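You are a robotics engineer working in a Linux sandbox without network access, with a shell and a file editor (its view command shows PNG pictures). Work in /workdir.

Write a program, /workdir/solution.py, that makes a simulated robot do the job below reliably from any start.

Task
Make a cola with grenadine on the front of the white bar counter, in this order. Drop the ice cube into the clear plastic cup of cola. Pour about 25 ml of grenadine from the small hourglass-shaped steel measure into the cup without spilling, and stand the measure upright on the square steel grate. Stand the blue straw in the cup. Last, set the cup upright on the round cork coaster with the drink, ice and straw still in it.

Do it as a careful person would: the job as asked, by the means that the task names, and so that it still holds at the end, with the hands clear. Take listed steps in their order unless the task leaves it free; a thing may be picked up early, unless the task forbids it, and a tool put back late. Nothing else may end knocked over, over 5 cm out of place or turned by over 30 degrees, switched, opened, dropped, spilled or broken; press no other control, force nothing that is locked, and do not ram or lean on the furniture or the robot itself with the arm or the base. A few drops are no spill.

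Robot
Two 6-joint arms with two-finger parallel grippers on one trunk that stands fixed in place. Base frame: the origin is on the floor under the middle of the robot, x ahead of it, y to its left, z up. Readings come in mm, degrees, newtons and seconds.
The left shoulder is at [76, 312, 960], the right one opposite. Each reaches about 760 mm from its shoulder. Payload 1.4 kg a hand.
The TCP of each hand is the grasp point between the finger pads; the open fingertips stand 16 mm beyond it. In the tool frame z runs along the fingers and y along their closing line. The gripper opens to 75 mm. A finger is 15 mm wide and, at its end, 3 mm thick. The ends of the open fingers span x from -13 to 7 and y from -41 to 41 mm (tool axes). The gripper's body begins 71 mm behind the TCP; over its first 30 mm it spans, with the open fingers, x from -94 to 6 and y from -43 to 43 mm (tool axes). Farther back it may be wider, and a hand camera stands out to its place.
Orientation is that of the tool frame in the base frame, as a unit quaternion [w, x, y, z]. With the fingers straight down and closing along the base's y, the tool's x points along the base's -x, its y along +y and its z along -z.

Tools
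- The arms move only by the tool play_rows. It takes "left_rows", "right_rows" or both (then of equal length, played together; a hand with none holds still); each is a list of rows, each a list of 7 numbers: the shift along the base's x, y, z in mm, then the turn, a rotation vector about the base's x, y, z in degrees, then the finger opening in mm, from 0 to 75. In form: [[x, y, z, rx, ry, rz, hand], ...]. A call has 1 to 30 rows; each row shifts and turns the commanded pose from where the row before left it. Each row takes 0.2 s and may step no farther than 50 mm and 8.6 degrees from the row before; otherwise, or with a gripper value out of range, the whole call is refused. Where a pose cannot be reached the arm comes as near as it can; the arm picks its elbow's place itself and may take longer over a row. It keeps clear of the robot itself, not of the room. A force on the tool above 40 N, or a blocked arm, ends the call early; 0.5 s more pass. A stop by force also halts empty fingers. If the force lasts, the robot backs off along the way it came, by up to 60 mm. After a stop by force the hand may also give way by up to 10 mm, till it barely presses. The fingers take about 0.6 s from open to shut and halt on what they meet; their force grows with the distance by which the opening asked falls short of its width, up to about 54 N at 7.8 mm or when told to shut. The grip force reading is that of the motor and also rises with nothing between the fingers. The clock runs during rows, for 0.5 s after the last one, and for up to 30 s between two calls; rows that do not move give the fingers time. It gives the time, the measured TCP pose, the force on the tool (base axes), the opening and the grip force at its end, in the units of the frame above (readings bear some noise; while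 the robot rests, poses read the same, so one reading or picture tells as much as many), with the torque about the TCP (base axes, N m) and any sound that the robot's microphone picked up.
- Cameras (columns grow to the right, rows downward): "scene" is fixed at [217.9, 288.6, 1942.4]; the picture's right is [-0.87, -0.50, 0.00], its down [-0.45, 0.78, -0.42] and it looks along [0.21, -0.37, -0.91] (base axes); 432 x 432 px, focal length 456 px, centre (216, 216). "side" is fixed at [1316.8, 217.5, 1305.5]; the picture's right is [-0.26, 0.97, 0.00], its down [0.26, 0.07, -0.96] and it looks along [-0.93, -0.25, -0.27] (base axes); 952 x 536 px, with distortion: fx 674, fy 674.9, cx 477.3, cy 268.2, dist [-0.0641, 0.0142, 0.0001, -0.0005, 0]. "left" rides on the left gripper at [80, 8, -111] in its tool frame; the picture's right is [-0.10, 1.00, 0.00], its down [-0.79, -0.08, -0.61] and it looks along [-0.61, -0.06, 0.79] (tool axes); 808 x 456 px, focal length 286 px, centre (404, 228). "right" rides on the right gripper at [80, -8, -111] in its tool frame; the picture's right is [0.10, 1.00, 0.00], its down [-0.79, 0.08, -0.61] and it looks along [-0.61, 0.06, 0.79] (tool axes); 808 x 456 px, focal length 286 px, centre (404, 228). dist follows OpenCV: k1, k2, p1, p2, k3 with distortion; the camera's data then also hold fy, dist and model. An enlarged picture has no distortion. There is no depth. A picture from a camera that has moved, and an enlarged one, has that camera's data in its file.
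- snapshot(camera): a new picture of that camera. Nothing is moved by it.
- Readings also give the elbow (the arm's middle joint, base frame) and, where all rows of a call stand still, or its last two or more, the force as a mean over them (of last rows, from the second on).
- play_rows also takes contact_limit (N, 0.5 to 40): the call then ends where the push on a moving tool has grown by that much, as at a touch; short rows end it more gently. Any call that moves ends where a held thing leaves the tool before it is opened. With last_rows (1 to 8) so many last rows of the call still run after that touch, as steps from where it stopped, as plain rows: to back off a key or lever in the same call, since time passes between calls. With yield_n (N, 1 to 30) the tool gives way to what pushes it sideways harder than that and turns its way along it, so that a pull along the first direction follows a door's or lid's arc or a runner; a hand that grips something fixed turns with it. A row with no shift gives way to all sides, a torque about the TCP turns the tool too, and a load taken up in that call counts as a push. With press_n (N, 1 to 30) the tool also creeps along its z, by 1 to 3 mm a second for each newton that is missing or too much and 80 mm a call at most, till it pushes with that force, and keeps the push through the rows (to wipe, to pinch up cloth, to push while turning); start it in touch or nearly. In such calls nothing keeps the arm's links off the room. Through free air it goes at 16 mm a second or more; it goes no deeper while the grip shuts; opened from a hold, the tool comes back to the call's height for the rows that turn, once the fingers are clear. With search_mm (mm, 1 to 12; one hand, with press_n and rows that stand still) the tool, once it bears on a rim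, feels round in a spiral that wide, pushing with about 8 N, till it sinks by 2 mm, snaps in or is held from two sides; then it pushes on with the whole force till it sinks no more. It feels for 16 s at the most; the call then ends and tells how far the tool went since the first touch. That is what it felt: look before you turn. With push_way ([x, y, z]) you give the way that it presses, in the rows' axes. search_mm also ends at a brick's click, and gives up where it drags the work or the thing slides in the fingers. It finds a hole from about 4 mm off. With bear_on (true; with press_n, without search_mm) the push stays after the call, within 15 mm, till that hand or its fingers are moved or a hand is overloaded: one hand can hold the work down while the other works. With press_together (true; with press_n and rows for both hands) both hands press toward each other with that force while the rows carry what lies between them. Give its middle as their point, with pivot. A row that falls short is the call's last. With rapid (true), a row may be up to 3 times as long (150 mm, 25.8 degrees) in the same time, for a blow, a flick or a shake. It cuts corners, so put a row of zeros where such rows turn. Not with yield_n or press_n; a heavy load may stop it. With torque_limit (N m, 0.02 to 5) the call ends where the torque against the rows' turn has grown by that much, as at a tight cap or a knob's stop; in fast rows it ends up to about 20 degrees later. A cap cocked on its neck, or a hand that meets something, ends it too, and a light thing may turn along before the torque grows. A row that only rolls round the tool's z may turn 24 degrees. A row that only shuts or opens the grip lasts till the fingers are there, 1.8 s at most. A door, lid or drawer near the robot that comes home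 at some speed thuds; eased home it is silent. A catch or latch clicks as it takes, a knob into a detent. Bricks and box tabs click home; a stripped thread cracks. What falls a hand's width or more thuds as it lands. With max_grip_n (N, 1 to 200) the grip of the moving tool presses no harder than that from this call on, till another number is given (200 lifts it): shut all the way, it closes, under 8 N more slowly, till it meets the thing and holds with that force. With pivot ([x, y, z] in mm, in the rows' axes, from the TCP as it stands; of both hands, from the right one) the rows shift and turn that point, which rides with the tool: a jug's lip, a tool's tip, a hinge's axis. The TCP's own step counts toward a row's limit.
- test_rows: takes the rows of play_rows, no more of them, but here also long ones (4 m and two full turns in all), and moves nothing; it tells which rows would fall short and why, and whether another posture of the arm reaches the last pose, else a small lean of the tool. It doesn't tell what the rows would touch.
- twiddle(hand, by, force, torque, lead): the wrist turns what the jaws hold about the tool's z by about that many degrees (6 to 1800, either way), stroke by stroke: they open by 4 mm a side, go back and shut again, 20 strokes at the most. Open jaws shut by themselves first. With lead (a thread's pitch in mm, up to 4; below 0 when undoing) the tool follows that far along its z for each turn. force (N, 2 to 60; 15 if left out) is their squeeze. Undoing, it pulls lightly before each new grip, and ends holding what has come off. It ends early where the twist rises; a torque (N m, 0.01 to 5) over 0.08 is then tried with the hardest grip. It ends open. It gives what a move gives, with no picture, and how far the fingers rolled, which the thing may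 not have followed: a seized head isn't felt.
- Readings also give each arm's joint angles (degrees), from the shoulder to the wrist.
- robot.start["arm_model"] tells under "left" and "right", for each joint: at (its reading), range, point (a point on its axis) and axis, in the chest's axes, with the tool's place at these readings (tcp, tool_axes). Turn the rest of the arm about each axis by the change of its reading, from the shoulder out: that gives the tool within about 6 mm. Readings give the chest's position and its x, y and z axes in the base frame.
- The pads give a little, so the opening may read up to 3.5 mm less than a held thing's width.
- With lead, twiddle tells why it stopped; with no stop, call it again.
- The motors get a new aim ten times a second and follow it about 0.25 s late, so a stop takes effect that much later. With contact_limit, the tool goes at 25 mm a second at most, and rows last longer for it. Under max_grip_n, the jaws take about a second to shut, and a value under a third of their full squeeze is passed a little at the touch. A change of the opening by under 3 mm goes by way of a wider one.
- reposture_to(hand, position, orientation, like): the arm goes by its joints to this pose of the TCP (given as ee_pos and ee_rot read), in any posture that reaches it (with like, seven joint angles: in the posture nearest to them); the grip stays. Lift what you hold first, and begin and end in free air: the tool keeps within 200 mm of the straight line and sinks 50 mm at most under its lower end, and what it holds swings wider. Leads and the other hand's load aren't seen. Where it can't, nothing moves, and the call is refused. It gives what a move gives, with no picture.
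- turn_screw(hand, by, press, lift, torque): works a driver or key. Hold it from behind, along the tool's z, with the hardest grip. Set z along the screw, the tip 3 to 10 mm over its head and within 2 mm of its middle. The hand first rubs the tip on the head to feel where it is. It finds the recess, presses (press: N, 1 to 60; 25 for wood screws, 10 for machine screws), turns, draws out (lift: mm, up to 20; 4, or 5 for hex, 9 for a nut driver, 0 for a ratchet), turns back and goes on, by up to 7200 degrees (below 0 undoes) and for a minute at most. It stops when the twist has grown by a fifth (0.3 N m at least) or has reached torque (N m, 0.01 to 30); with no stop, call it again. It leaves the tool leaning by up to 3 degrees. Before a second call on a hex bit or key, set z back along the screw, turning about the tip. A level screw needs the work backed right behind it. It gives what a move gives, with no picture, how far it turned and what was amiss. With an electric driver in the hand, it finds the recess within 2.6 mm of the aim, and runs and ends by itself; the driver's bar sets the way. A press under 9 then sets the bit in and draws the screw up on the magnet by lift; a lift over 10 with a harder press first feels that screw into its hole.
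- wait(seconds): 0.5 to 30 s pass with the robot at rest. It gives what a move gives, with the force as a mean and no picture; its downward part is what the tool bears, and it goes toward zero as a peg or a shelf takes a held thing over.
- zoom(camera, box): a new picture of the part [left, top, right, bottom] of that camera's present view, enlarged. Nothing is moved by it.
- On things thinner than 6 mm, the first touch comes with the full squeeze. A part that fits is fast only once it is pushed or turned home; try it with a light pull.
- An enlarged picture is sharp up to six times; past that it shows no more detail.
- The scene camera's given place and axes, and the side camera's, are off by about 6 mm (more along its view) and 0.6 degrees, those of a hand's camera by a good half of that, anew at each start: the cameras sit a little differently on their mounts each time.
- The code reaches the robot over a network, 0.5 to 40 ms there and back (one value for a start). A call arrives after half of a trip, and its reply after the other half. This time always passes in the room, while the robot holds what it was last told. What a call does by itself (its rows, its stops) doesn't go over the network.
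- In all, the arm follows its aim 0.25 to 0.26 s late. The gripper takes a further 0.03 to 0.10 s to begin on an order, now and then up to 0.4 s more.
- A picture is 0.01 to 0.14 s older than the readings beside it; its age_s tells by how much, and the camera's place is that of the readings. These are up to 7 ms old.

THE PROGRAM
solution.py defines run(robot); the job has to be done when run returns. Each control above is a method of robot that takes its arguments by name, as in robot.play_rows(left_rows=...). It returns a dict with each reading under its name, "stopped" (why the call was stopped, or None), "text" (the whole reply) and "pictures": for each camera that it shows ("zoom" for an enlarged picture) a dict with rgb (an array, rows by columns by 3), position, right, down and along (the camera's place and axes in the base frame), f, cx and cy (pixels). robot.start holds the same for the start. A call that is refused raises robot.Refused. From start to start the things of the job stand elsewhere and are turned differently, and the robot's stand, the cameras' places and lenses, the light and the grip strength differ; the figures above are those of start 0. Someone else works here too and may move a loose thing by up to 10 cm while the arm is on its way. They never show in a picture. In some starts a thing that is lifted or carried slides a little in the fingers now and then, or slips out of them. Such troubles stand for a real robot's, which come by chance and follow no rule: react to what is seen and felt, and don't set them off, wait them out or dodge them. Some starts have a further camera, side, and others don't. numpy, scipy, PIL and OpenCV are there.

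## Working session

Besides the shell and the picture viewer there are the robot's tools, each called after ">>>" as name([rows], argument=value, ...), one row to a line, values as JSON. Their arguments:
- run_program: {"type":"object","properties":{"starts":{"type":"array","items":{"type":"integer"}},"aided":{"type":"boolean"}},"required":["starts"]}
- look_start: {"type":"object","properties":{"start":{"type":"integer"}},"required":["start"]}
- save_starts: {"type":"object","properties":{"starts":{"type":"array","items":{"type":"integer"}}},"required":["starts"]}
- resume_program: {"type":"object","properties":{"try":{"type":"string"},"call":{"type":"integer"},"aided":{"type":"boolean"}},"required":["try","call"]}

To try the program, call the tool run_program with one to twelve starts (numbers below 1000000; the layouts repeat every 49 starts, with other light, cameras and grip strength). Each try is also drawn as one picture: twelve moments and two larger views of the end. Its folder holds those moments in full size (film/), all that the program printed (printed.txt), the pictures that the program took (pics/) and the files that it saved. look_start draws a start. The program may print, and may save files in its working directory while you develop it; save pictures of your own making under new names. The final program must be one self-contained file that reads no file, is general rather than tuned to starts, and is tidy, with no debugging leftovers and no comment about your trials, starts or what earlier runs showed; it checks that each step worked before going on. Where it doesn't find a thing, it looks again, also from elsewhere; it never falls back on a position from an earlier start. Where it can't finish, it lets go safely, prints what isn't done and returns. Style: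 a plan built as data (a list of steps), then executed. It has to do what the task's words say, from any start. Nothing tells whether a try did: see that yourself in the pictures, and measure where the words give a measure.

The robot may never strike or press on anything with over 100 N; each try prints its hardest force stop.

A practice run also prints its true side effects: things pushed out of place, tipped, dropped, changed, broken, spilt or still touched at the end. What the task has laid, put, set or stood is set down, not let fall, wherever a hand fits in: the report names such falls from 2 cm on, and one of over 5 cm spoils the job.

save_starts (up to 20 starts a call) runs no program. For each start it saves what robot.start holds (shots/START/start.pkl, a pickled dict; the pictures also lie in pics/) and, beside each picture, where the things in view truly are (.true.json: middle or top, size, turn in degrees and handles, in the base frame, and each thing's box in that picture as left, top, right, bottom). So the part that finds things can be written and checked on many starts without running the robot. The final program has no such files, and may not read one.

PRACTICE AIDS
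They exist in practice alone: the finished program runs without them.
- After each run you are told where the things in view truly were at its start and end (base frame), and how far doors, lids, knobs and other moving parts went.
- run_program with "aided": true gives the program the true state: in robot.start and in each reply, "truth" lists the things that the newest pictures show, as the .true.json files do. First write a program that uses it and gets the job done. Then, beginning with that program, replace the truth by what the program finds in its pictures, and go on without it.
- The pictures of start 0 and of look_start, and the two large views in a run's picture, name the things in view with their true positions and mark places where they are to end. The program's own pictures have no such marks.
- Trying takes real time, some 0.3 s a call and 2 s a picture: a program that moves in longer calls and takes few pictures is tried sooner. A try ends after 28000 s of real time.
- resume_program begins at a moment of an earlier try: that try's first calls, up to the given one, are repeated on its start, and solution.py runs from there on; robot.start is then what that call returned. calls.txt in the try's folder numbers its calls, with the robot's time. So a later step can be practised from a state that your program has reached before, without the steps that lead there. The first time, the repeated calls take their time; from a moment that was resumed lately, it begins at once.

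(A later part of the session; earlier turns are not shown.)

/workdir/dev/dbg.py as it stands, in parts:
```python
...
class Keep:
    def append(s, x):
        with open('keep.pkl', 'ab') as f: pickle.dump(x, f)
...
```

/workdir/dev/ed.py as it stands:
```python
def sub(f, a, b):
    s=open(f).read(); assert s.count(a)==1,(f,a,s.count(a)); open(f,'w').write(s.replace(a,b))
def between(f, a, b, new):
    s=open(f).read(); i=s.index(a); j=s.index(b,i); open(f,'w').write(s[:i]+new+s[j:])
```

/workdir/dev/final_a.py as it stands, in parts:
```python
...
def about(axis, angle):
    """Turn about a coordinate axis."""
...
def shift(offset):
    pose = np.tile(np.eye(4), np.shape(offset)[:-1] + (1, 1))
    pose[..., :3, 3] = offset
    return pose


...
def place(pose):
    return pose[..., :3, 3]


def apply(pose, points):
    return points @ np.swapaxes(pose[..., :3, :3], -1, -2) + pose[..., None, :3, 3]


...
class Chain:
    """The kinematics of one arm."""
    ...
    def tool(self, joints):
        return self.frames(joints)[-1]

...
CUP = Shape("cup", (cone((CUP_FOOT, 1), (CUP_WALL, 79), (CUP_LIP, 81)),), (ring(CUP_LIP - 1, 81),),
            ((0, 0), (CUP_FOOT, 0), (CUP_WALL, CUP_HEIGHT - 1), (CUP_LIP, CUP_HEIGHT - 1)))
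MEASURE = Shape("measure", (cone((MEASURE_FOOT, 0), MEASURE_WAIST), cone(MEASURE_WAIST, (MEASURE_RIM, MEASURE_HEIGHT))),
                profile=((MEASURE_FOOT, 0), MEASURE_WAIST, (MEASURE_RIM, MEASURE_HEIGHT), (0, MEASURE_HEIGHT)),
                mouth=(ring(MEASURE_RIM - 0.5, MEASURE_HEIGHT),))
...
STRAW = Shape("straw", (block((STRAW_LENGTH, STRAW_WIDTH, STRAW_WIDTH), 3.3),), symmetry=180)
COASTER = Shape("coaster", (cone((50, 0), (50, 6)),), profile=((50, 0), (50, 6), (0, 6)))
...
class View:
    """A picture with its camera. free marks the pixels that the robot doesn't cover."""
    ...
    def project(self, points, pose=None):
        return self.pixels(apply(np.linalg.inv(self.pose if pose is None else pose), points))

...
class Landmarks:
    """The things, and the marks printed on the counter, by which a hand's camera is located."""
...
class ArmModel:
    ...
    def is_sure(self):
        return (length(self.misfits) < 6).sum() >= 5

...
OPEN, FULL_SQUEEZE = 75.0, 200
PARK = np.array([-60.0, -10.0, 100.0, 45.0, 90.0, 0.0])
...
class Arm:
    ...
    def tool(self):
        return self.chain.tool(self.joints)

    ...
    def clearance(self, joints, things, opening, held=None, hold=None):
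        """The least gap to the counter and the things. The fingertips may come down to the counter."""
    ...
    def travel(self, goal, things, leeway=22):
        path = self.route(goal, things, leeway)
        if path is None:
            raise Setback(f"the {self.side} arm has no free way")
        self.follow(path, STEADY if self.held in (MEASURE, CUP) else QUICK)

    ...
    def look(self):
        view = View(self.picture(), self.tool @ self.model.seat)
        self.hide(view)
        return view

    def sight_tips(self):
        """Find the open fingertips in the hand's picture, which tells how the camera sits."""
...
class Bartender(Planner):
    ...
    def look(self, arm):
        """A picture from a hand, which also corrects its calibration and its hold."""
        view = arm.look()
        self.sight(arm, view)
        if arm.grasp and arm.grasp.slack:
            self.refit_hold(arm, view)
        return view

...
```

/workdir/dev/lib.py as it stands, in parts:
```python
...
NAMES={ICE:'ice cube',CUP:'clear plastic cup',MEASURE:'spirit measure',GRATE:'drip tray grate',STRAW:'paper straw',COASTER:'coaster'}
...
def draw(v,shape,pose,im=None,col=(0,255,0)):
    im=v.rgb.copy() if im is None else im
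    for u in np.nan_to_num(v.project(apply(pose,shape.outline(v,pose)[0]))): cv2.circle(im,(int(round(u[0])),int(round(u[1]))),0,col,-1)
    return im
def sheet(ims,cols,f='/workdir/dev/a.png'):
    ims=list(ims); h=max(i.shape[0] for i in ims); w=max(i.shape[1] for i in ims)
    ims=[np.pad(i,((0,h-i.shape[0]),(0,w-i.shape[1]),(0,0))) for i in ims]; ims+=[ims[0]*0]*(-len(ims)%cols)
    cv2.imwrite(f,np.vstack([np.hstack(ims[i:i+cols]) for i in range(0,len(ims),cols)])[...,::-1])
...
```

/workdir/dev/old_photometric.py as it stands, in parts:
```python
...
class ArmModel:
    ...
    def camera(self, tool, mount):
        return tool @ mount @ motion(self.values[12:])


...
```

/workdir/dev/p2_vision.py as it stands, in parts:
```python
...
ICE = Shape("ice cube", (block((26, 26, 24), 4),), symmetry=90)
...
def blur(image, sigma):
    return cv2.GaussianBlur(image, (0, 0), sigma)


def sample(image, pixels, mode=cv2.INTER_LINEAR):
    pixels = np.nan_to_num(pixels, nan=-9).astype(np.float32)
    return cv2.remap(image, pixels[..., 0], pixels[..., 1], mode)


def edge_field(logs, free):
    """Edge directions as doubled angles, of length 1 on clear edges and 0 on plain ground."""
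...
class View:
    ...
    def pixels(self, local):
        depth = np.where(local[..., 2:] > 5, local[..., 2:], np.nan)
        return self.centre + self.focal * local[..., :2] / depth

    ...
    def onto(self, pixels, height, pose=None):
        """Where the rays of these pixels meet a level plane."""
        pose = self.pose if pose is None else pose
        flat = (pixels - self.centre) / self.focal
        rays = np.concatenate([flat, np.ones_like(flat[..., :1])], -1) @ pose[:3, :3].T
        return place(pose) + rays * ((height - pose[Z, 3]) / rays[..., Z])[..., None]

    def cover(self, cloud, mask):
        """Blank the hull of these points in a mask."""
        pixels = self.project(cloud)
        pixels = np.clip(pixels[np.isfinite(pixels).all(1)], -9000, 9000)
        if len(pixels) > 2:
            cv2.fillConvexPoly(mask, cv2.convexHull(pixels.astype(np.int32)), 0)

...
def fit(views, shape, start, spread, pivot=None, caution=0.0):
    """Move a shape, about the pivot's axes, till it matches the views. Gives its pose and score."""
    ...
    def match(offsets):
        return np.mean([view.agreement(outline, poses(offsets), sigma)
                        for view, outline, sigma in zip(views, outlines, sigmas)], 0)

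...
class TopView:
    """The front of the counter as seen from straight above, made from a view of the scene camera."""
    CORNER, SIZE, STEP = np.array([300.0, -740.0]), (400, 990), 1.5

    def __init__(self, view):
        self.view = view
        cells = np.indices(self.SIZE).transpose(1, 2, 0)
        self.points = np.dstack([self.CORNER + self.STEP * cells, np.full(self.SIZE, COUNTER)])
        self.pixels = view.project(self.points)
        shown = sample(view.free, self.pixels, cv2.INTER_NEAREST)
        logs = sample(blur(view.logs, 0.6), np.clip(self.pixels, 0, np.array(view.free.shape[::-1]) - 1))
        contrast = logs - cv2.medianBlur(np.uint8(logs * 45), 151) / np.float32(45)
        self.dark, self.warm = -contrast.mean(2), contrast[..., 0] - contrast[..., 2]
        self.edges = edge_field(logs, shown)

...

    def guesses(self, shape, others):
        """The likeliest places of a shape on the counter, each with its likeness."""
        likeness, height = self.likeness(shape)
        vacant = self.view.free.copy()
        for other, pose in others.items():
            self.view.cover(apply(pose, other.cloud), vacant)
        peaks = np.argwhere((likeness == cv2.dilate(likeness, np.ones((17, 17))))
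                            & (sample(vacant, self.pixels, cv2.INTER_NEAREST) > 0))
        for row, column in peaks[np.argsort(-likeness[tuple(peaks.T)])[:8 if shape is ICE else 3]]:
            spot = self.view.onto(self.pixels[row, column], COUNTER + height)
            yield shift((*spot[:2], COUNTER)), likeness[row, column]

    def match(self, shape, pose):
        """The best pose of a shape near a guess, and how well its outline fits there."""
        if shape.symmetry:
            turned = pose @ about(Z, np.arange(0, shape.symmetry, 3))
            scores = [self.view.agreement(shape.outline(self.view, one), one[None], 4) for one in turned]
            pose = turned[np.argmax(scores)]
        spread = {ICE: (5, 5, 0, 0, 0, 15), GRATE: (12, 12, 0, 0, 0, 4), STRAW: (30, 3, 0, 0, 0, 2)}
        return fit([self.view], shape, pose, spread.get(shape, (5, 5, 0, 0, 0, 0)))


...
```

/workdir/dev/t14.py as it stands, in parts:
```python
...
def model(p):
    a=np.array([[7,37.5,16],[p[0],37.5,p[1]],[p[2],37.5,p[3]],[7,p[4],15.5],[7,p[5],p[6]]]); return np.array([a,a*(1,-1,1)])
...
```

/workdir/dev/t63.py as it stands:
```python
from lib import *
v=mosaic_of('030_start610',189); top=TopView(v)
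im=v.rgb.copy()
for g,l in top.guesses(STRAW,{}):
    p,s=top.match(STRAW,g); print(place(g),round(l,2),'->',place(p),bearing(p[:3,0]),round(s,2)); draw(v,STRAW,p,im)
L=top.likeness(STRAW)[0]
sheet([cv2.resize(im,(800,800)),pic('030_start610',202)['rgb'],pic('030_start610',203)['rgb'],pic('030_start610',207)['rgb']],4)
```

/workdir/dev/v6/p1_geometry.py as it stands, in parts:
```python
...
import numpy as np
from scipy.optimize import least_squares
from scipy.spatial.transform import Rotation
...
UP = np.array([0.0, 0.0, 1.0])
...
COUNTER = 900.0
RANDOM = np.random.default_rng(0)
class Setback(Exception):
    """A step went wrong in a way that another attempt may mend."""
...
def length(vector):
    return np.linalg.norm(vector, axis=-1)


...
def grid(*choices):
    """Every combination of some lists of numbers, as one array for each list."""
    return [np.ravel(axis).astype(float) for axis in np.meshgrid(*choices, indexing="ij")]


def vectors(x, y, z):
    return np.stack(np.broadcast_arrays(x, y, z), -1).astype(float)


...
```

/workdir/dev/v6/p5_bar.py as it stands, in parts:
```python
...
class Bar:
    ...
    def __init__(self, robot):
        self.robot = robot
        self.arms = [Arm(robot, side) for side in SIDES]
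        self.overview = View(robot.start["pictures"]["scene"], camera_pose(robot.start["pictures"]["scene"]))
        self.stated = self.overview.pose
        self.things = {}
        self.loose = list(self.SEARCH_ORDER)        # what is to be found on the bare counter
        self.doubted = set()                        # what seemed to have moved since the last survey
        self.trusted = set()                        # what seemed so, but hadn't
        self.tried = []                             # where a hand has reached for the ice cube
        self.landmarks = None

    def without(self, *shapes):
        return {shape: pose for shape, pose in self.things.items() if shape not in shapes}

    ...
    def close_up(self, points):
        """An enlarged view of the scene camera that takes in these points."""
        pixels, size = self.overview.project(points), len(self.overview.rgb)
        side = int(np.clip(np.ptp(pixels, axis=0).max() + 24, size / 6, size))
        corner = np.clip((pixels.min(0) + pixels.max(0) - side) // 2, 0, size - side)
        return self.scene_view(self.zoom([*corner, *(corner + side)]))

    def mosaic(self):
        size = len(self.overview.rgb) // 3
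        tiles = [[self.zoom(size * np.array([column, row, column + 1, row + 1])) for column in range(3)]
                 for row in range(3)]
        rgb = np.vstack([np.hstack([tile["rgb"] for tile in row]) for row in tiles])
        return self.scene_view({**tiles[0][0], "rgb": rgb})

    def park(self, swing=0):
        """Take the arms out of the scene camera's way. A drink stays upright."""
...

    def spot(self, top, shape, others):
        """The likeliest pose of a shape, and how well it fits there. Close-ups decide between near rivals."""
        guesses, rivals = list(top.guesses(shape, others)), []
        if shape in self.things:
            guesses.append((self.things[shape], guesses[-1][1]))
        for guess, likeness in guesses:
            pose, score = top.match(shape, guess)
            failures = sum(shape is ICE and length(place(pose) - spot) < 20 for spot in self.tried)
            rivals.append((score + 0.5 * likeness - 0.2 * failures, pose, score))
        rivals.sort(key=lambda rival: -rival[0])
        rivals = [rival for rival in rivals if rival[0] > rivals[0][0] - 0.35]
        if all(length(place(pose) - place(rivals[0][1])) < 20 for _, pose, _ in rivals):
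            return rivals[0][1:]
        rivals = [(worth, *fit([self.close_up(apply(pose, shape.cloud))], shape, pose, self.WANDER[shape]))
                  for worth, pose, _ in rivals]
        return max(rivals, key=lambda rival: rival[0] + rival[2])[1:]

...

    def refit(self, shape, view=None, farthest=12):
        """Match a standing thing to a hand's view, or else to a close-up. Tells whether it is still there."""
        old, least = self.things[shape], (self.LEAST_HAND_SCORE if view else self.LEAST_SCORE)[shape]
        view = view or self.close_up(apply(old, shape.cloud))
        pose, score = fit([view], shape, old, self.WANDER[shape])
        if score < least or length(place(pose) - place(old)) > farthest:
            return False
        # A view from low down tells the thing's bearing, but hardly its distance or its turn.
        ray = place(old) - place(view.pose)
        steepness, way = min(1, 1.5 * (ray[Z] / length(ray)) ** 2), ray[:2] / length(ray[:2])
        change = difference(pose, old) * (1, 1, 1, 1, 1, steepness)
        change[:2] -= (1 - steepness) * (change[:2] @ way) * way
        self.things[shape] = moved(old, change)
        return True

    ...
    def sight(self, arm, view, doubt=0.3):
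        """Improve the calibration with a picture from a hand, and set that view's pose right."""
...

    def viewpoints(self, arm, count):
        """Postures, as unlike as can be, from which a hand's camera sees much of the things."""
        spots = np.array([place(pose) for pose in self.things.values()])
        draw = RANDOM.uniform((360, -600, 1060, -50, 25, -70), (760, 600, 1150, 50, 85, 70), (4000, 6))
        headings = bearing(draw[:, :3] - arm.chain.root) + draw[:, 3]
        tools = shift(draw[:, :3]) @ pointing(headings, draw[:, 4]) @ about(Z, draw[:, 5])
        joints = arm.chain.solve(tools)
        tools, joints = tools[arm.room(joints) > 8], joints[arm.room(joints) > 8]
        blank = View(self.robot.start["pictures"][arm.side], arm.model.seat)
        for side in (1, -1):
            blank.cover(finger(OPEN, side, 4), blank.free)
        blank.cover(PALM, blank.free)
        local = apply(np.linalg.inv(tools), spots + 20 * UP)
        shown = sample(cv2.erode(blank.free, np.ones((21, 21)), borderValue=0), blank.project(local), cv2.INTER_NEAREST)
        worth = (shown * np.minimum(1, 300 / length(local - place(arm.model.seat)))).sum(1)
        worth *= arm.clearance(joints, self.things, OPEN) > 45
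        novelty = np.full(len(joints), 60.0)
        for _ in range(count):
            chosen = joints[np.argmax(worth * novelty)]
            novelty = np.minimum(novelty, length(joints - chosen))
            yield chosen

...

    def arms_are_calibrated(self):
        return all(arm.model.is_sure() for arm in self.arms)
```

View /workdir/a.png

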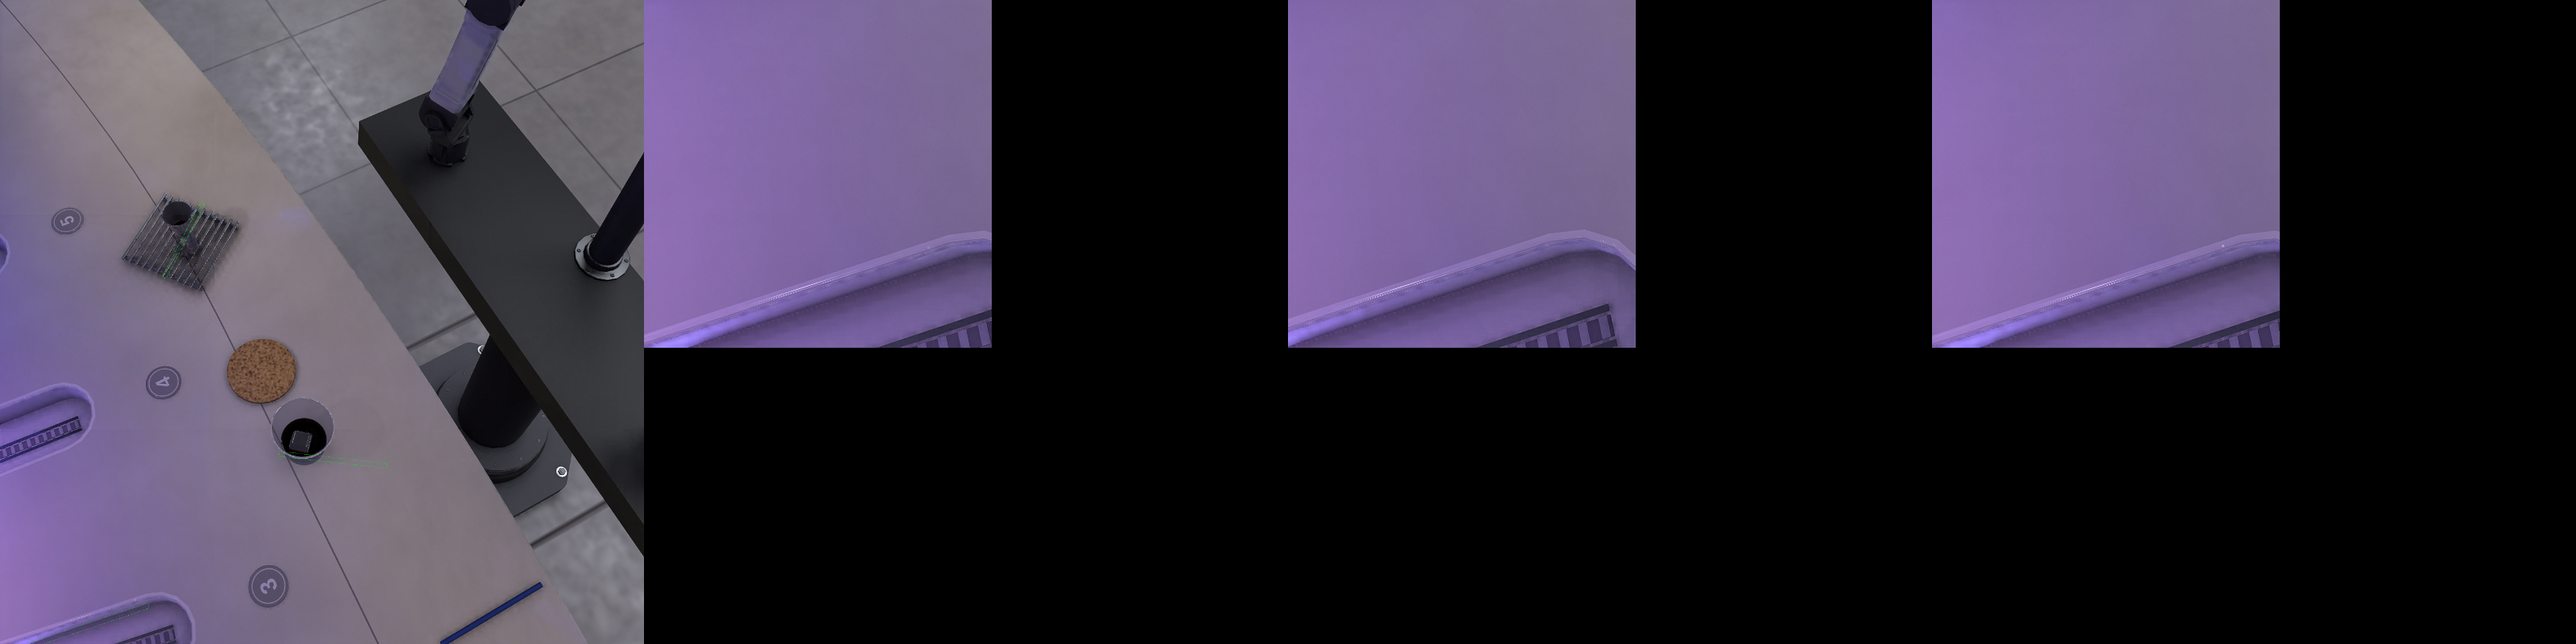

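```bash
cd /workdir/dev; cat > t64.py <<'E'
from lib import *
M=pickle.load(open('mos3.pkl','rb')); print(len(M), M[0][0], M[0][6])
def mk(m):
    v=View(dict(rgb=m[1],f=m[2],cx=m[3][0]+.5,cy=m[3][1]+.5),m[4]); v.free=m[5]; return v
rng=np.random.default_rng(0)
for s in NAMES:
    part=[];cen=[];p0=[]
    for m in M:
        if s.name not in m[6]: continue
        v=mk(m); t=m[6][s.name]
        pose=shift((*t[:2],900))@about(Z,-90 if s is STRAW else 0)
        ins=lambda P:((v.project(P)>0)&(v.project(P)<len(v.rgb))).all(-1)
        p0.append(ins(apply(pose,s.cloud)).all())
        for a in range(0,360,30):
            q=shift((100*np.cos(np.radians(a)),100*np.sin(np.radians(a)),0))@pose
            part.append(ins(apply(q,s.cloud)).all()); cen.append(ins(place(q)[None]).all())
    print(s.name,len(p0),'whole at start',np.mean(p0),'whole after move',np.mean(part).round(3),'centre',np.mean(cen).round(3))
E
python t64.py; grep -h "not where it was" ../runs/*/printed.txt | sed 's/.*: the/the/' | sort | uniq -c
```

```text
109 ../runs/007_start7 {'ice cube': array([613., 181., 912.]), 'cup': array([590., -22., 941.]), 'measure': array([ 686., -172.,  944.]), 'grate': array([ 494., -305.,  907.]), 'straw': array([430., 270., 904.]), 'coaster': array([ 467., -119.,  903.])}
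ice cube 106 whole at start 1.0 whole after move 0.999 centre 1.0
cup 109 whole at start 1.0 whole after move 1.0 centre 1.0
measure 106 whole at start 1.0 whole after move 0.998 centre 1.0
grate 109 whole at start 1.0 whole after move 0.988 centre 1.0
straw 109 whole at start 1.0 whole after move 0.867 centre 0.99
coaster 109 whole at start 1.0 whole after move 1.0 centre 1.0
      2 the cup is not where it was.
      4 the grate is not where it was.
      9 the ice cube is not where it was.
      1 the measure is not where it was.
      2 the straw is not where it was.
```

```bash
cd /workdir/dev; cat dbg.py; cat x7.py; cat x1.py; cat ed.py
```

```text
# ======== dev instrumentation (not part of the final program)
import resource, faulthandler, pickle, time, traceback, io, sys
np.set_printoptions(precision=1, suppress=True, linewidth=200)
_N = {'ice cube': ICE, 'clear plastic cup': CUP, 'spirit measure': MEASURE, 'drip tray grate': GRATE, 'paper straw': STRAW, 'coaster': COASTER}
class Keep:
    def append(s, x):
        with open('keep.pkl', 'ab') as f: pickle.dump(x, f)
class D:
    truth = {}; t = 0; bar = None; n = 0; side = False; robot = None; keep = Keep(); told = {}; sidepic = None; moves = []; resume = None; calibrated = False; W = None; log = open('log.txt', 'w')
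faulthandler.enable(D.log)
def say(*a): print(f'[{D.t:.0f}]', *a, file=D.log, flush=True)
def tell(*a): say(*a); print(f'[{D.t:.0f}]', *a)
class Proxy:
    def __init__(s, r): s._r = r; s.start = r.start; s.Refused = r.Refused; s.calls = 0; s._note(r.start)
    def _note(s, r):
        D.t = r.get('time', D.t)
        for t in r.get('truth') or []:
            k = _N.get(t['name'])
            if not k: continue
            D.truth[k] = t; old = D.told.setdefault(k, t)
            held = D.bar and any(a.held is k or (a.held is CUP and k in (ICE, STRAW)) for a in D.bar.arms)
            if held or (k is ICE and D.bar and ICE not in D.bar.loose): D.told[k] = t
            elif length(np.subtract(t['centre'], old['centre'])) > 2.5:
                say('  MOVED', k.name, np.subtract(t['centre'], old['centre']), 'tilt', t.get('tilt'), 'hands', [int(length(place(a.tool) - old['centre'])) for a in D.bar.arms] if D.bar else '', 'call', s.calls); D.told[k] = t
        for k, v in r.items():
            if 'out of reach' in k or 'sound' in k or 'heard' in k or 'micro' in k: say('  reply', k[:40], str(v)[:150])
        if r.get('stopped'): tell('  STOPPED', r['stopped'])
        return r
    def __getattr__(s, name):
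        f = getattr(s._r, name)
        def g(**k): s.calls += 1; return s._note(f(**k))
        return g
def rel(k):
    "true centre of k in the frame the program uses"
    t = D.truth.get(k)
    if not t: return None
    c = np.array(t['centre'])
    return c + (np.r_[np.r_[c[:2] - D.W[0], 1] @ D.W[1], 0] if D.W else 0)
def align():
    ks = [k for k in D.bar.things if k in D.truth and k is not STRAW and length(place(D.bar.things[k])[:2] - D.truth[k]['centre'][:2]) < 15]
    if len(ks) < 3: return
    A = np.array([[*D.truth[k]['centre'][:2], 1] for k in ks]); B = np.array([place(D.bar.things[k])[:2] for k in ks]) - A[:, :2]
    m = A[:, :2].mean(0); D.W = m, np.linalg.lstsq(np.vstack([np.c_[A[:, :2] - m, A[:, 2]], [[40, 0, 0], [0, 40, 0]]]), np.vstack([B, np.zeros((2, 2))]), rcond=None)[0]
def centre(k, pose): return apply(pose, UP[None] * k.height / 2)[0]
def err(k, pose):
    if k not in D.truth: return k.name
    ax = X if k is STRAW else Z
    return f"{k.name} est-true {centre(k, pose) - rel(k)} tilt {np.degrees(np.arccos(min(1, abs(pose[Z, ax])))):.0f}/{D.truth[k].get('tilt')}"
def savepic(tag, view, marks=()):
    im = view.rgb.copy()
    for k, p in marks:
        for u in np.nan_to_num(view.project(apply(p, k.outline(view, p)[0])))[::2]: cv2.circle(im, (int(u[0] + .5), int(u[1] + .5)), 0 if len(im) < 440 else 1, (0, 255, 0), -1)
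    D.n += 1; cv2.imwrite(f'd{D.n:03d}_{tag}.jpg', im[..., ::-1]); return D.n
def keep(tag, v, **more):
    th = dict(D.bar.things)
    for a in D.bar.arms:
        if a.held: th[a.held] = a.tool @ a.hold
    D.keep.append(dict(tag=tag, t=D.t, n=D.n, rgb=v.rgb, focal=v.focal, centre=v.centre, pose=v.pose, free=v.free, things={k.name: p for k, p in th.items()}, truth={k.name: {**D.truth[k], 'rel': rel(k)} for k in D.truth}, **more))
def side(tag, point, half=110):
    if not D.side or not D.sidepic: return
    p = D.sidepic; v = View(p, camera_pose(p)); h = half * v.focal / length(point - place(v.pose))
    u = np.clip(v.project(np.array(point)[None])[0], (1.8 * h, h), np.array(p['rgb'].shape[1::-1]) - (1.8 * h, h))
    z = D.robot.zoom(camera='side', box=[int(u[0] - 1.77 * h), int(u[1] - h), int(u[0] + 1.77 * h), int(u[1] + h)])['pictures']['zoom']
    savepic('side_' + tag, View(z, camera_pose(z))); D.keep.append(dict(tag='side_' + tag, t=D.t, pic=z, truth={k.name: t for k, t in D.truth.items()}))
def wrap(owner, name):
    def deco(f):
        old = owner[name] if isinstance(owner, dict) else getattr(owner, name)
        new = lambda *a, **k: f(old, *a, **k)
        owner.__setitem__(name, new) if isinstance(owner, dict) else setattr(owner, name, new)
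    return deco
@wrap(Bar, '__init__')
def _(old, s, r): old(s, r); D.bar = s; D.sidepic = r.start['pictures'].get('side')
@wrap(Bar, 'sight')
def _(old, s, arm, view, *a):
    t0 = arm.tool; view.score = 0; n = len(arm.model.sightings); old(s, arm, view, *a)
    if D.calibrated:
        say('sight', *(('chi %.1f' % length(arm.model.misfits[-1]), difference(arm.tool, t0)[:3]) if len(arm.model.sightings) > n else ()))
        keep('hand', view, side=arm.side, tool=arm.tool, held=arm.held and arm.held.name)
@wrap(Bar, 'close_up')
def _(old, s, *a): v = old(s, *a); keep('scene', v); return v
@wrap(Bar, 'mosaic')
def _(old, s):
    v = old(s); say('mosaic')
    if D.calibrated: keep('mosaic', v); savepic('mosaic', v)
    return v
_infind = []
@wrap(TopView, 'match')
def _(old, s, *a): _infind.append(1); r = old(s, *a); _infind.pop(); return r
@wrap(Bar, 'spot')
def _(old, s, top, shape, *a):
    r = old(s, top, shape, *a); say('find %.2f' % r[1], err(shape, r[0])); return r
@wrap(globals(), 'fit')
def _(old, views, shape, pose, *a, **k):
    r = old(views, shape, pose, *a, **k)
    if not _infind and shape not in (TIPS, Drink.LIP): say('held' if k.get('pivot') is not None else 'fit', 'scene' if views[0].rgb.shape[1] == 432 else 'hand', '%.2f' % r[1], difference(r[0], pose), err(shape, r[0]), 'pic', [savepic('fit', v, [(shape, r[0])]) for v in views])
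    return r
@wrap(Arm, 'steer')
def _(old, s, w, **k):
    pre = dict(q0=s.reading, lead0=s.lead, droop=s.droop); old(s, w, **k)
    D.moves.append(dict(**pre, side=s.side, held=s.held and s.held.name, goal=s.model.readings(w), cmd=s.nominal.solve(s.aim), q=s.reading, err=difference(s.tool, s.chain.tool(w[-1])), t=D.t, **k))
@wrap(Arm, 'settle')
def _(old, s, joints, *a):
    c = D.robot.calls; e0 = place(s.tool) - place(s.chain.tool(joints)); old(s, joints, *a); e = place(s.tool) - place(s.chain.tool(joints))
    say('settle', e0, '->', e, D.robot.calls - c)
@wrap(Arm, 'lower')
def _(old, s, joints, **k):
    c = D.robot.calls; h = old(s, joints, **k); say('lower', difference(s.tool, s.chain.tool(joints)), D.robot.calls - c, 'z', D.truth.get(s.held, {}).get('foot_top_z')); return h
@wrap(Arm, 'grip')
def _(old, s, opening, *a):
    t0 = s.tool; h = s.held
    if opening == 0: side('pre', place(s.tool))
    old(s, opening, *a); say('grip', opening, s.side, s.width, 'tcp', place(s.tool), 'shifted', difference(s.tool, t0)[:3], 'q', np.round(s.reading))
@wrap(Bartender, 'pick')
def _(old, s, g, arm, tool):
    say('pick', g.shape.name, arm.side, 'pitch %.0f' % np.degrees(np.arcsin(-tool[2, 2])), place(tool)); old(s, g, arm, tool); side('held', place(arm.tool) - 20 * UP); say('picked call', D.robot.calls, err(arm.held, arm.tool @ arm.hold))
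@wrap(Bartender, 'release')
def _(old, s, arm, *a):
    k = arm.held; side('release', place(arm.tool) - 40 * UP); say('release w', arm.width, err(k, arm.tool @ arm.hold), 'z', D.truth.get(k, {}).get('foot_top_z')); old(s, arm, *a); say('released', D.truth.get(k))
class Pk(pickle.Pickler):
    def persistent_id(s, o):
        if o is D.robot: return 'robot'
        if isinstance(o, (Shape, Grasp)): return next(k for k, v in globals().items() if v is o)
        if isinstance(o, type) and o.__name__ in globals() and globals()[o.__name__] is o and o.__module__ == Bar.__module__: return o.__name__
class Upk(pickle.Unpickler):
    def persistent_load(s, k): return D.robot if k == 'robot' else globals()[k]
def checkpoint(name):
    for v in (D.bar.overview, D.bar.landmarks.scene): v._fields = {}; v.__dict__.pop('logs', None)
    Pk(open(f'state_{name}.pkl', 'wb')).dump((D.bar, D.W, D.sidepic, D.robot.calls)); say('CHECKPOINT', name, 'call', D.robot.calls)
@wrap(globals(), 'carry_out')
def _(old, bar, step):
    i = PLAN.index(step)
    if i > 2: checkpoint(i)
    t0 = time.time(); r = old(bar, step); say('==', step.words, r, 'real %.0f' % (time.time() - t0))
    if i == 2:
        D.calibrated = True; align()
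        for a in bar.arms: say('cal', a.side, a.model.values[:6], a.model.values[12:18], 'chi', length(a.model.misfits))
    if i in (3, 4, 6, 7) and CUP in bar.things: side('cup', place(bar.things[CUP]) + (41 if i < 6 else 70) * UP, 55 if i < 6 else 90)
    return r
@wrap(Setback, '__init__')
def _(old, s, *a): say('SETBACK', *a); old(s, *a)
_run = run
def _resumed(bar, i):
    for step in PLAN[i:]:
        if not carry_out(bar, step): return
def run(robot):
    D.robot = Proxy(robot); t0 = time.time()
    try:
        if D.resume:
            D.bar, D.W, D.sidepic, D.robot.calls = Upk(open(D.resume[0], 'rb')).load(); D.calibrated = True; _resumed(D.bar, D.resume[1])
        else: _run(D.robot)
    except Exception: traceback.print_exc(file=sys.stdout)
    tell('calls', D.robot.calls, 'real %.0f' % (time.time() - t0), 'cpu %.0f' % time.process_time(), 'MB', resource.getrusage(0).ru_maxrss // 1024)
    pickle.dump(D.moves, open('moves.pkl', 'wb'))
del PLAN[2:]
@wrap(Bar, 'mosaic')
def _(old, s):
    v = old(s); keep('mosaic', v); return v
@wrap(Bar, 'survey')
def _(old, s):
    old(s); e = {k.name: (centre(k, p) - rel(k))[:2] for k, p in s.things.items()}; m = np.median(list(e.values()), 0)
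    print('SURVEY worst', max((round(float(length(x - m))), n) for n, x in e.items()))
PLAN[1] = Step(PLAN[1].words, Bar.survey, PLAN[1].done)
D.side = True
@wrap(Bartender, 'bring')
def _(old, s, g, *a):
    r = old(s, g, *a); checkpoint('bring_' + g.shape.name.split()[0] + '_' + a[0].name); say('brought', err(g.shape, r[0].tool @ r[0].hold), 'cost %.1f' % r[1].cost); return r
@wrap(Arm, 'follow')
def _(old, s, path, pace):
    old(s, path, pace)
    if getattr(D, 'drawing', 0) and pace == GENTLE: side('draw', place(s.tool), 80); say('draw tool', place(s.tool), 'ice', rel(ICE))
    if pace == (7, 2.4): side('pour', place(D.bar.things[CUP]) + 80 * UP, 100); savepic('pour', s.look()); tell('pour', err(MEASURE, s.tool @ s.hold), s.width)
@wrap(Drink, 'level')
def _(old, s): r = old(s); say('level', r, 'pic', savepic('drink', s.view)); return r
@wrap(Drink, 'ice')
def _(old, s): r = old(s); say('ice', r, np.subtract(D.truth[ICE]['centre'], D.truth[CUP]['centre']) if D.truth else ''); return r
@wrap(Drink, 'straw')
def _(old, s): r = old(s); say('straw', r is not None and err(STRAW, r), 'pic', savepic('drink', s.view, [] if r is None else [(STRAW, r)])); return r
@wrap(Bartender, 'draw_ice')
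def _(old, s, arm, opening):
    c0 = np.array(D.truth[ICE]['centre']) if D.truth else 0; say('draw', arm.side, opening); D.drawing = True; old(s, arm, opening); D.drawing = False; tell('drawn', D.truth and (D.truth[ICE]['centre'] - c0, D.truth[ICE]), err(ICE, s.things[ICE]))
def sub(f, a, b):
    s=open(f).read(); assert s.count(a)==1,(f,a,s.count(a)); open(f,'w').write(s.replace(a,b))
def between(f, a, b, new):
    s=open(f).read(); i=s.index(a); j=s.index(b,i); open(f,'w').write(s[:i]+new+s[j:])
```

```bash
cd /workdir/dev; mkdir -p v7; cp p*.py v7/; python t60.py; cat t62.py; python - <<'E'
from lib import *
c=Chain('right',(0,0,960)); print(place(c.tool(PARK)), place(c.tool(PARK+(25,0,0,0,0,0))))
E
ls ../runs/028_start*/keep.pkl -la | head
```

```text
ice cube 106 ranks [97  4  2  0  1  0  0  0  0  0  0  0] 2 true [0.   0.94 1.39] false [0.9  1.18 1.74] margin [-1.44 -1.29 -0.49 -0.13] off [ 9.6 99. ]
cup 109 ranks [97 10  0  0  0  0  0  0  0  0  0  0] 2 true [0.   0.66 0.94] false [0.75 0.79 0.82] margin [-0.75 -0.74 -0.28 -0.28] off [ 7.86 99.  ]
measure 106 ranks [105   0   0   0   0   0   0   0   0   0   0   0] 1 true [0.   0.93 0.97] false [0.25 0.58 0.96] margin [-0.96  0.32  0.34  0.34] off [ 6.93 99.  ]
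grate 109 ranks [109] 0 true [0.68 0.75 0.98] false [0.38 0.56 0.77] margin [0.3  0.31 0.32 0.34] off [ 8.4  27.91]
straw 109 ranks [108   0   0   0   0   0   0   0   0   0   0   0] 1 true [0.   0.31 0.35] false [0.08 0.24 0.37] margin [-0.37  0.06  0.07  0.07] off [ 7.34 99.  ]
coaster 109 ranks [109] 0 true [0.72 0.88 0.95] false [0.28 0.36 0.52] margin [0.39 0.42 0.46 0.55] off [ 7.27 24.71]
from t60 import *
def one3(m):
    v=mk(m); top=TopView(v); found={}; out={}
    for s in Bar.SEARCH_ORDER:
        if s.name not in m[6]: continue
        R=sorted([(sc+0.5*l,p,sc) for g,l in top.guesses(s,found) for p,sc in [top.match(s,g)]],key=lambda r:-r[0])
        d=[length(place(p)[:2]-m[6][s.name][:2]) for _,p,_ in R]; ok=[x<(30) for x in d]
        found[s]=R[0][1]; i=ok.index(True) if any(ok) else None; j=ok.index(False) if not all(ok) else None
        out[s.name]=(-9 if i is None else R[i][0]-(R[j][0] if j is not None else 0), R[i][2] if i is not None else 0, max([r[2] for r,o in zip(R,ok) if not o],default=0),d[0])
    return out,found
with Pool(2) as P: R=P.map(one3,M)
for s in NAMES:
    a=np.array([r[0][s.name] for r in R if s.name in r[0]]); print(s.name,'margin',np.sort(a[:,0])[:8],'true',np.sort(a[:,1])[:6],'false',np.sort(a[:,2])[-5:])
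ims=[]
for m,(r,f) in zip(M,R):
    bad=[n for n,x in r.items() if x[0]<0.1]
    if bad:
        print(m[0],{n:np.round(r[n],2) for n in bad}); v=mk(m); im=v.rgb.copy()
        for n in bad: cv2.circle(im,tuple(v.project(m[6][n][None])[0].astype(int)),40,(0,255,0),3); cv2.circle(im,tuple(v.project(place([p for s,p in f.items() if s.name==n][0])[None])[0].astype(int)),30,(255,0,0),3)
        im=cv2.resize(im,(560,560),interpolation=cv2.INTER_AREA); cv2.putText(im,m[0][-12:]+' '+str(bad),(5,20),0,.6,(255,255,0)); ims.append(im)
if ims: sheet(ims[:9],3,'/workdir/a.png')
[ 238.98 -610.   1078.96] [ 353.23 -505.32 1078.96]
-rw-r--r-- 1 agent agent 158999710 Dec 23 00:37 ../runs/028_start467/keep.pkl
-rw-r--r-- 1 agent agent 126091338 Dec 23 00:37 ../runs/028_start485/keep.pkl
-rw-r--r-- 1 agent agent 126840387 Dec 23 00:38 ../runs/028_start500/keep.pkl
-rw-r--r-- 1 agent agent 126840383 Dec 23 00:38 ../runs/028_start512/keep.pkl
-rw-r--r-- 1 agent agent 189060313 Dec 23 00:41 ../runs/028_start523/keep.pkl
-rw-r--r-- 1 agent agent 150021125 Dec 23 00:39 ../runs/028_start542/keep.pkl
-rw-r--r-- 1 agent agent 261984367 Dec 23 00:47 ../runs/028_start557/keep.pkl
-rw-r--r-- 1 agent agent 135826599 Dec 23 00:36 ../runs/028_start559/keep.pkl
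```

```bash
cd /workdir/dev; cat > e4.py <<'E'
from ed import *
sub('p1_geometry.py','from scipy.optimize import least_squares','from scipy.ndimage import distance_transform_edt\nfrom scipy.optimize import least_squares')
f='p2_vision.py'
sub(f,'''    """The front of the counter as seen from straight above, made from a view of the scene camera."""
''','''    """The front of the counter as seen from straight above, made from what a view shows of it steeply enough."""
''')
between(f,'''        shown = sample(view.free, self.pixels, cv2.INTER_NEAREST)
''','''        self.dark, self.warm''','''        rays = place(view.pose) - self.points
        self.shown = (sample(view.free, self.pixels, cv2.INTER_NEAREST) > 0) & (rays[..., Z] > 0.4 * length(rays))
        nearest = distance_transform_edt(~self.shown, return_distances=False, return_indices=True)
        logs = sample(blur(view.logs, 0.6), self.pixels, border=cv2.BORDER_REPLICATE)[tuple(nearest)]
        contrast = (logs - cv2.medianBlur(np.uint8(logs * 45), 151) / np.float32(45)) * self.shown[..., None]
''')
sub(f,'edge_field(logs, shown)','edge_field(logs, self.shown)')
sub(f,'''def sample(image, pixels, mode=cv2.INTER_LINEAR):''','''def sample(image, pixels, mode=cv2.INTER_LINEAR, border=cv2.BORDER_CONSTANT):''')
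sub(f,'pixels[..., 1], mode)','pixels[..., 1], mode, borderMode=border)')
between(f,'    def guesses(self, shape, others):','    def match(self, shape, pose):','''    def guesses(self, shape, others, last_place):
        """The likeliest places of a shape on the counter, each with its likeness."""
        likeness, height = self.likeness(shape)
        vacant = self.view.free.copy()
        for other, pose in others.items():
            self.view.cover(apply(pose, other.cloud), vacant)
        peaks = np.argwhere((likeness == cv2.dilate(likeness, np.ones((17, 17)))) & (likeness > 0.15) & self.shown
                            & (sample(vacant, self.pixels, cv2.INTER_NEAREST) > 0))
        for rank, (row, column) in enumerate(peaks[np.argsort(-likeness[tuple(peaks.T)])]):
            spot = self.view.onto(self.pixels[row, column], COUNTER + height) - height * UP
            if rank < (8 if shape is ICE else 3) or length(spot - last_place) < 12:
                yield shift(spot), likeness[row, column]

''')
sub(f,'''        """The best pose of a shape near a guess, and how well its outline fits there."""
''','''        """The best pose of a shape near a guess, and how well its outline fits there. A straw must show both ends."""
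''')
sub(f,'''        return fit([self.view], shape, pose, spread.get(shape, (5, 5, 0, 0, 0, 0)))
''','''        pose, score = fit([self.view], shape, pose, spread.get(shape, (5, 5, 0, 0, 0, 0)))
        whole = sample(self.view.free, self.view.project(apply(pose, 1.04 * shape.cloud))[None], cv2.INTER_NEAREST)
        return pose, score if shape is not STRAW or whole.all() else 0
''')
f='p5_bar.py'
sub(f,'''        self.doubted = set()  ''','''        self.last_places = dict.fromkeys(self.loose, np.full(3, 1e6))
        self.doubted = set()  ''')
between(f,'    def spot(self, top, shape, others):','    def refit(self','''    def rivals(self, top, shape, others):
        """The likeliest poses of a shape, best first. Each comes with its worth and with how well it fits."""
        rivals = []
        for guess, likeness in top.guesses(shape, others, self.last_places[shape]):
            pose, score = top.match(shape, guess)
            failures = sum(shape is ICE and length(place(pose) - spot) < 20 for spot in self.tried)
            rivals.append((score + 0.5 * likeness - 0.2 * failures, pose, score))
        return sorted(rivals, key=lambda rival: -rival[0]) or [(0, np.eye(4), 0)]

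    def spot(self, top, shape, others):
        """The likeliest pose of a shape for the scene camera, and its fit. Close-ups decide between near rivals."""
        rivals = self.rivals(top, shape, others)
        rivals = [rival for rival in rivals if rival[2] and rival[0] > rivals[0][0] - 0.35] or rivals[:1]
        if all(length(place(pose) - place(rivals[0][1])) < 20 for _, pose, _ in rivals):
            return rivals[0][1:]
        rivals = [(worth, *fit([self.close_up(apply(pose, shape.cloud))], shape, pose, self.WANDER[shape]))
                  for worth, pose, _ in rivals]
        return max(rivals, key=lambda rival: rival[0] + rival[2])[1:]

    def survey(self):
        """Find everything that lies on the counter: from above, with the arms elsewhere, or else with the hands."""
        for swing in (0, -25, 25):
            self.park(swing)
            view = self.mosaic()
            top, found = TopView(view), self.without(*self.loose)
            for shape in sorted(self.loose, key=self.SEARCH_ORDER.index):
                pose, score = self.spot(top, shape, found)
                if score > self.strictness * self.LEAST_SCORE[shape]:
                    found[shape] = pose
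            missing = [shape for shape in self.loose if shape not in found]
            if not missing:
                break
        if not found:
            raise Setback("nothing is to be seen")
        self.trusted = {shape for shape in (self.doubted | self.trusted) & set(found) & set(self.things)
                        if length(place(found[shape]) - place(self.things[shape])) < 8}
        self.things, self.doubted, self.landmarks = found, set(), Landmarks(view, found)
        for shape in missing:
            self.scout(shape)
        self.last_places.update({shape: place(pose) for shape, pose in self.things.items()})

    def scout(self, shape):
        """Look for a thing with the cameras of the empty hands, first of all around its last place."""
        spots = vectors(*grid(range(360, 761, 50), range(-600, 601, 50)), COUNTER)
        promise = np.exp(-(length(spots - self.last_places[shape]) / 150) ** 2) + 0.02
        for arm in sorted(self.arms, key=lambda one: length(one.chain.root - self.last_places[shape])):
            if arm.grasp:
                continue
            self.calibrate_arm(arm)
            postures, sights = self.viewpoints(arm, spots)
            for _ in range(4):
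                best = np.argmax(sights @ promise)
                promise *= 1 - 0.9 * sights[best]
                arm.travel(postures[best], self.things, leeway=40)
                view = arm.look()
                self.sight(arm, view)
                _, pose, score = self.rivals(TopView(view), shape, self.things)[0]
                if score > self.LEAST_SCORE[shape]:
                    self.things[shape] = pose
                    self.trusted.add(shape)
                    self.park()
                    return
            self.park()
        self.strictness = max(0.7, 0.85 * self.strictness)
        raise Setback(f"the {shape.name} is not to be seen")

''')
between(f,'    def viewpoints(self, arm, count):','        draw = RANDOM','''    def viewpoints(self, arm, spots):
        """Free postures high over the counter, and how well the hand's camera sees each spot from them, up to 1."""
''')
between(f,'        worth = (shown * np.minimum','    def arms_are_calibrated','''        sights = shown * np.minimum(1, 300 / length(local - place(arm.model.seat)))
        free = arm.clearance(joints, self.things, OPEN) > 45
        return joints[free], sights[free]

    def calibrate_arm(self, arm):
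        """Look at the things from postures that are as unlike as can be."""
        postures, sights = self.viewpoints(arm, np.array([place(pose) for pose in self.things.values()]))
        novelty = np.full(len(postures), 60.0)
        for _ in range(10):
            if arm.model.is_sure():
                break
            joints = postures[np.argmax(sights.sum(1) * novelty)]
            novelty = np.minimum(novelty, length(postures - joints))
            arm.travel(joints, self.things, leeway=40)
            if arm.model.tips is None:
                arm.sight_tips()
            self.sight(arm, arm.look(), 1 if len(arm.model.sightings) < 2 else 0.5)

    def calibrate_arms(self):
        for arm in self.arms:
            self.calibrate_arm(arm)
            self.park()

''')
sub(f,'''        self.landmarks = None
''','''        self.strictness = 1.0                       # of the survey; it eases where a thing can't be found
        self.landmarks = None
''')
E
python e4.py; sed -n 1,28p p5_bar.py; awk 'length>120' p*.py
```

```text
# ---------------------------------------------------------------- the scene

class Bar:
    """The robot's arms and what it knows of the things on the counter."""
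    SEARCH_ORDER = (COASTER, CUP, MEASURE, GRATE, STRAW, ICE)
    LEAST_SCORE = {COASTER: 0.45, CUP: 0.4, MEASURE: 0.4, GRATE: 0.42, STRAW: 0.6, ICE: 0.5}
    LEAST_HAND_SCORE = {COASTER: 0.35, CUP: 0.35, MEASURE: 0.35, GRATE: 0.35, STRAW: 0.4, ICE: 0.38}
    WANDER = {shape: (3, 3, 0, 0, 0, turn)      # how far a second look may correct a thing
              for shape, turn in {COASTER: 0, CUP: 0, MEASURE: 0, GRATE: 1.5, STRAW: 1.5, ICE: 6}.items()}

    def __init__(self, robot):
        self.robot = robot
        self.arms = [Arm(robot, side) for side in SIDES]
        self.overview = View(robot.start["pictures"]["scene"], camera_pose(robot.start["pictures"]["scene"]))
        self.stated = self.overview.pose
        self.things = {}
        self.loose = list(self.SEARCH_ORDER)        # what is to be found on the bare counter
        self.last_places = dict.fromkeys(self.loose, np.full(3, 1e6))
        self.doubted = set()                        # what seemed to have moved since the last survey
        self.trusted = set()                        # what seemed so, but hadn't
        self.tried = []                             # where a hand has reached for the ice cube
        self.strictness = 1.0                       # of the survey; it eases where a thing can't be found
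        self.landmarks = None

    def without(self, *shapes):
        return {shape: pose for shape, pose in self.things.items() if shape not in shapes}
```

```bash
cd /workdir/dev; cat > e5.py <<'E'
from ed import *
f='p5_bar.py'
sub(f,'''        self.last_places = dict.fromkeys(self.loose, np.full(3, 1e6))
''','')
sub(f,'''        self.strictness = 1.0                       # of the survey; it eases where a thing can't be found
''','''        self.last_places = dict.fromkeys(self.loose, np.zeros(3))
        self.least_score = dict(self.LEAST_SCORE)   # eased for a thing that can't be found
''')
between(f,'        for swing in (0, -25, 25):','        if not found:','''        found, missing = self.without(*self.loose), sorted(self.loose, key=self.SEARCH_ORDER.index)
        for swing in (0, -25, 25):
            self.park(swing)
            top = TopView(self.mosaic())
            for shape in missing:
                pose, score = self.spot(top, shape, found)
                if score > self.least_score[shape]:
                    found[shape] = pose
            missing = [shape for shape in missing if shape not in found]
            if not missing:
                break
''')
sub(f,'Landmarks(view, found)','Landmarks(top.view, found)')
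sub(f,'self.strictness = max(0.7, 0.85 * self.strictness)','self.least_score[shape] = max(0.85 * self.least_score[shape], 0.7 * self.LEAST_SCORE[shape])')
sub(f,'(self.LEAST_HAND_SCORE if view else self.LEAST_SCORE)','(self.LEAST_HAND_SCORE if view else self.least_score)')
E
python e5.py; sed -i 's/top.guesses(s,found)/top.guesses(s,found,np.zeros(3))/; s/        d=\[length(place(p)/        R=R or [(0,np.eye(4),0)]\n        d=[length(place(p)/' t62.py; sed -i 's/top.guesses(STRAW,{})/top.guesses(STRAW,{},np.zeros(3))/' t63.py; python t63.py; rm -f /workdir/a.png; time python t62.py
```

```text
[401.44 362.46 900.  ] 0.35 -> [404.59 362.82 900.  ] 0.24336910429795117 0
ice cube margin [-0.06 -0.05 -0.01  0.05  0.06  0.06  0.12  0.14] true [0.47 0.49 0.59 0.64 0.65 0.65] false [0.65 0.65 0.68 0.73 0.73]
cup margin [0.26 0.32 0.33 0.34 0.35 0.36 0.36 0.37] true [0.49 0.5  0.55 0.56 0.57 0.57] false [0.45 0.45 0.45 0.46 0.46]
measure margin [0.58 0.66 0.72 0.74 0.77 0.77 0.79 0.81] true [0.7  0.74 0.74 0.74 0.74 0.75] false [0.34 0.35 0.36 0.4  0.41]
grate margin [0.28 0.28 0.29 0.34 0.34 0.36 0.38 0.39] true [0.52 0.52 0.53 0.54 0.54 0.54] false [0.56 0.6  0.6  0.6  0.66]
straw margin [-9.    0.17  0.22  0.22  0.3   0.34  0.35  0.37] true [0.   0.89 0.9  0.91 0.91 0.92] false [0.74 0.8  0.83 0.83 0.93]
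coaster margin [0.62 0.66 0.68 0.7  0.71 0.74 0.74 0.75] true [0.68 0.71 0.72 0.73 0.74 0.74] false [0.37 0.37 0.39 0.44 0.48]
../runs/008_start102 {'straw': array([-9.  ,  0.  ,  0.93, 32.84])}
../runs/015_start220 {'ice cube': array([ 0.06,  0.68,  0.65, 15.59])}
../runs/015_start226 {'ice cube': array([ -0.01,   0.64,   0.73, 210.5 ])}
../runs/017_start261 {'ice cube': array([ -0.05,   0.49,   0.59, 616.21])}
015_start220 {'ice cube': array([0.05, 0.66, 0.56, 5.83])}
015_start226 {'ice cube': array([0.06, 0.73, 0.73, 4.03])}
017_start261 {'ice cube': array([ -0.06,   0.47,   0.6 , 621.09])}
real	3m42.049s
user	6m34.605s
sys	0m6.004s
```

```bash
cd /workdir/dev; cat > t65.py <<'E'
from t60 import *
def one4(m):
    v=mk(m); top=TopView(v); out=[]
    oth={o:shift((*m[6][o.name][:2],900)) for o in (CUP,MEASURE,COASTER) if o.name in m[6]}
    for g,l in top.guesses(STRAW,oth,np.zeros(3)):
        p,sc=top.match(STRAW,g); d=length(place(p)[:2]-m[6]['straw'][:2])
        crop=None
        if d>30 and sc>0.5:
            u=v.project(place(p)[None])[0].astype(int); im=np.pad(draw(v,STRAW,p),((150,150),(150,150),(0,0))); crop=im[u[1]:u[1]+300,u[0]:u[0]+300].copy()
            cv2.putText(crop,'%s l%.2f s%.2f d%d'%(m[0][-8:],l,sc,d),(3,15),0,.5,(255,255,0))
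        out.append((d,l,sc,crop))
    return out
with Pool(2) as P: R=sum(P.map(one4,M),[])
print('true likeness',np.sort([r[1] for r in R if r[0]<30])[:8])
C=[r[3] for r in R if r[3] is not None]; print(len(C)); sheet(C[:18],6,'/workdir/a.png')
E
rm -f /workdir/a.png; python t65.py
```

```text
true likeness [0.24 0.25 0.28 0.28 0.3  0.31 0.32 0.32]
71
```

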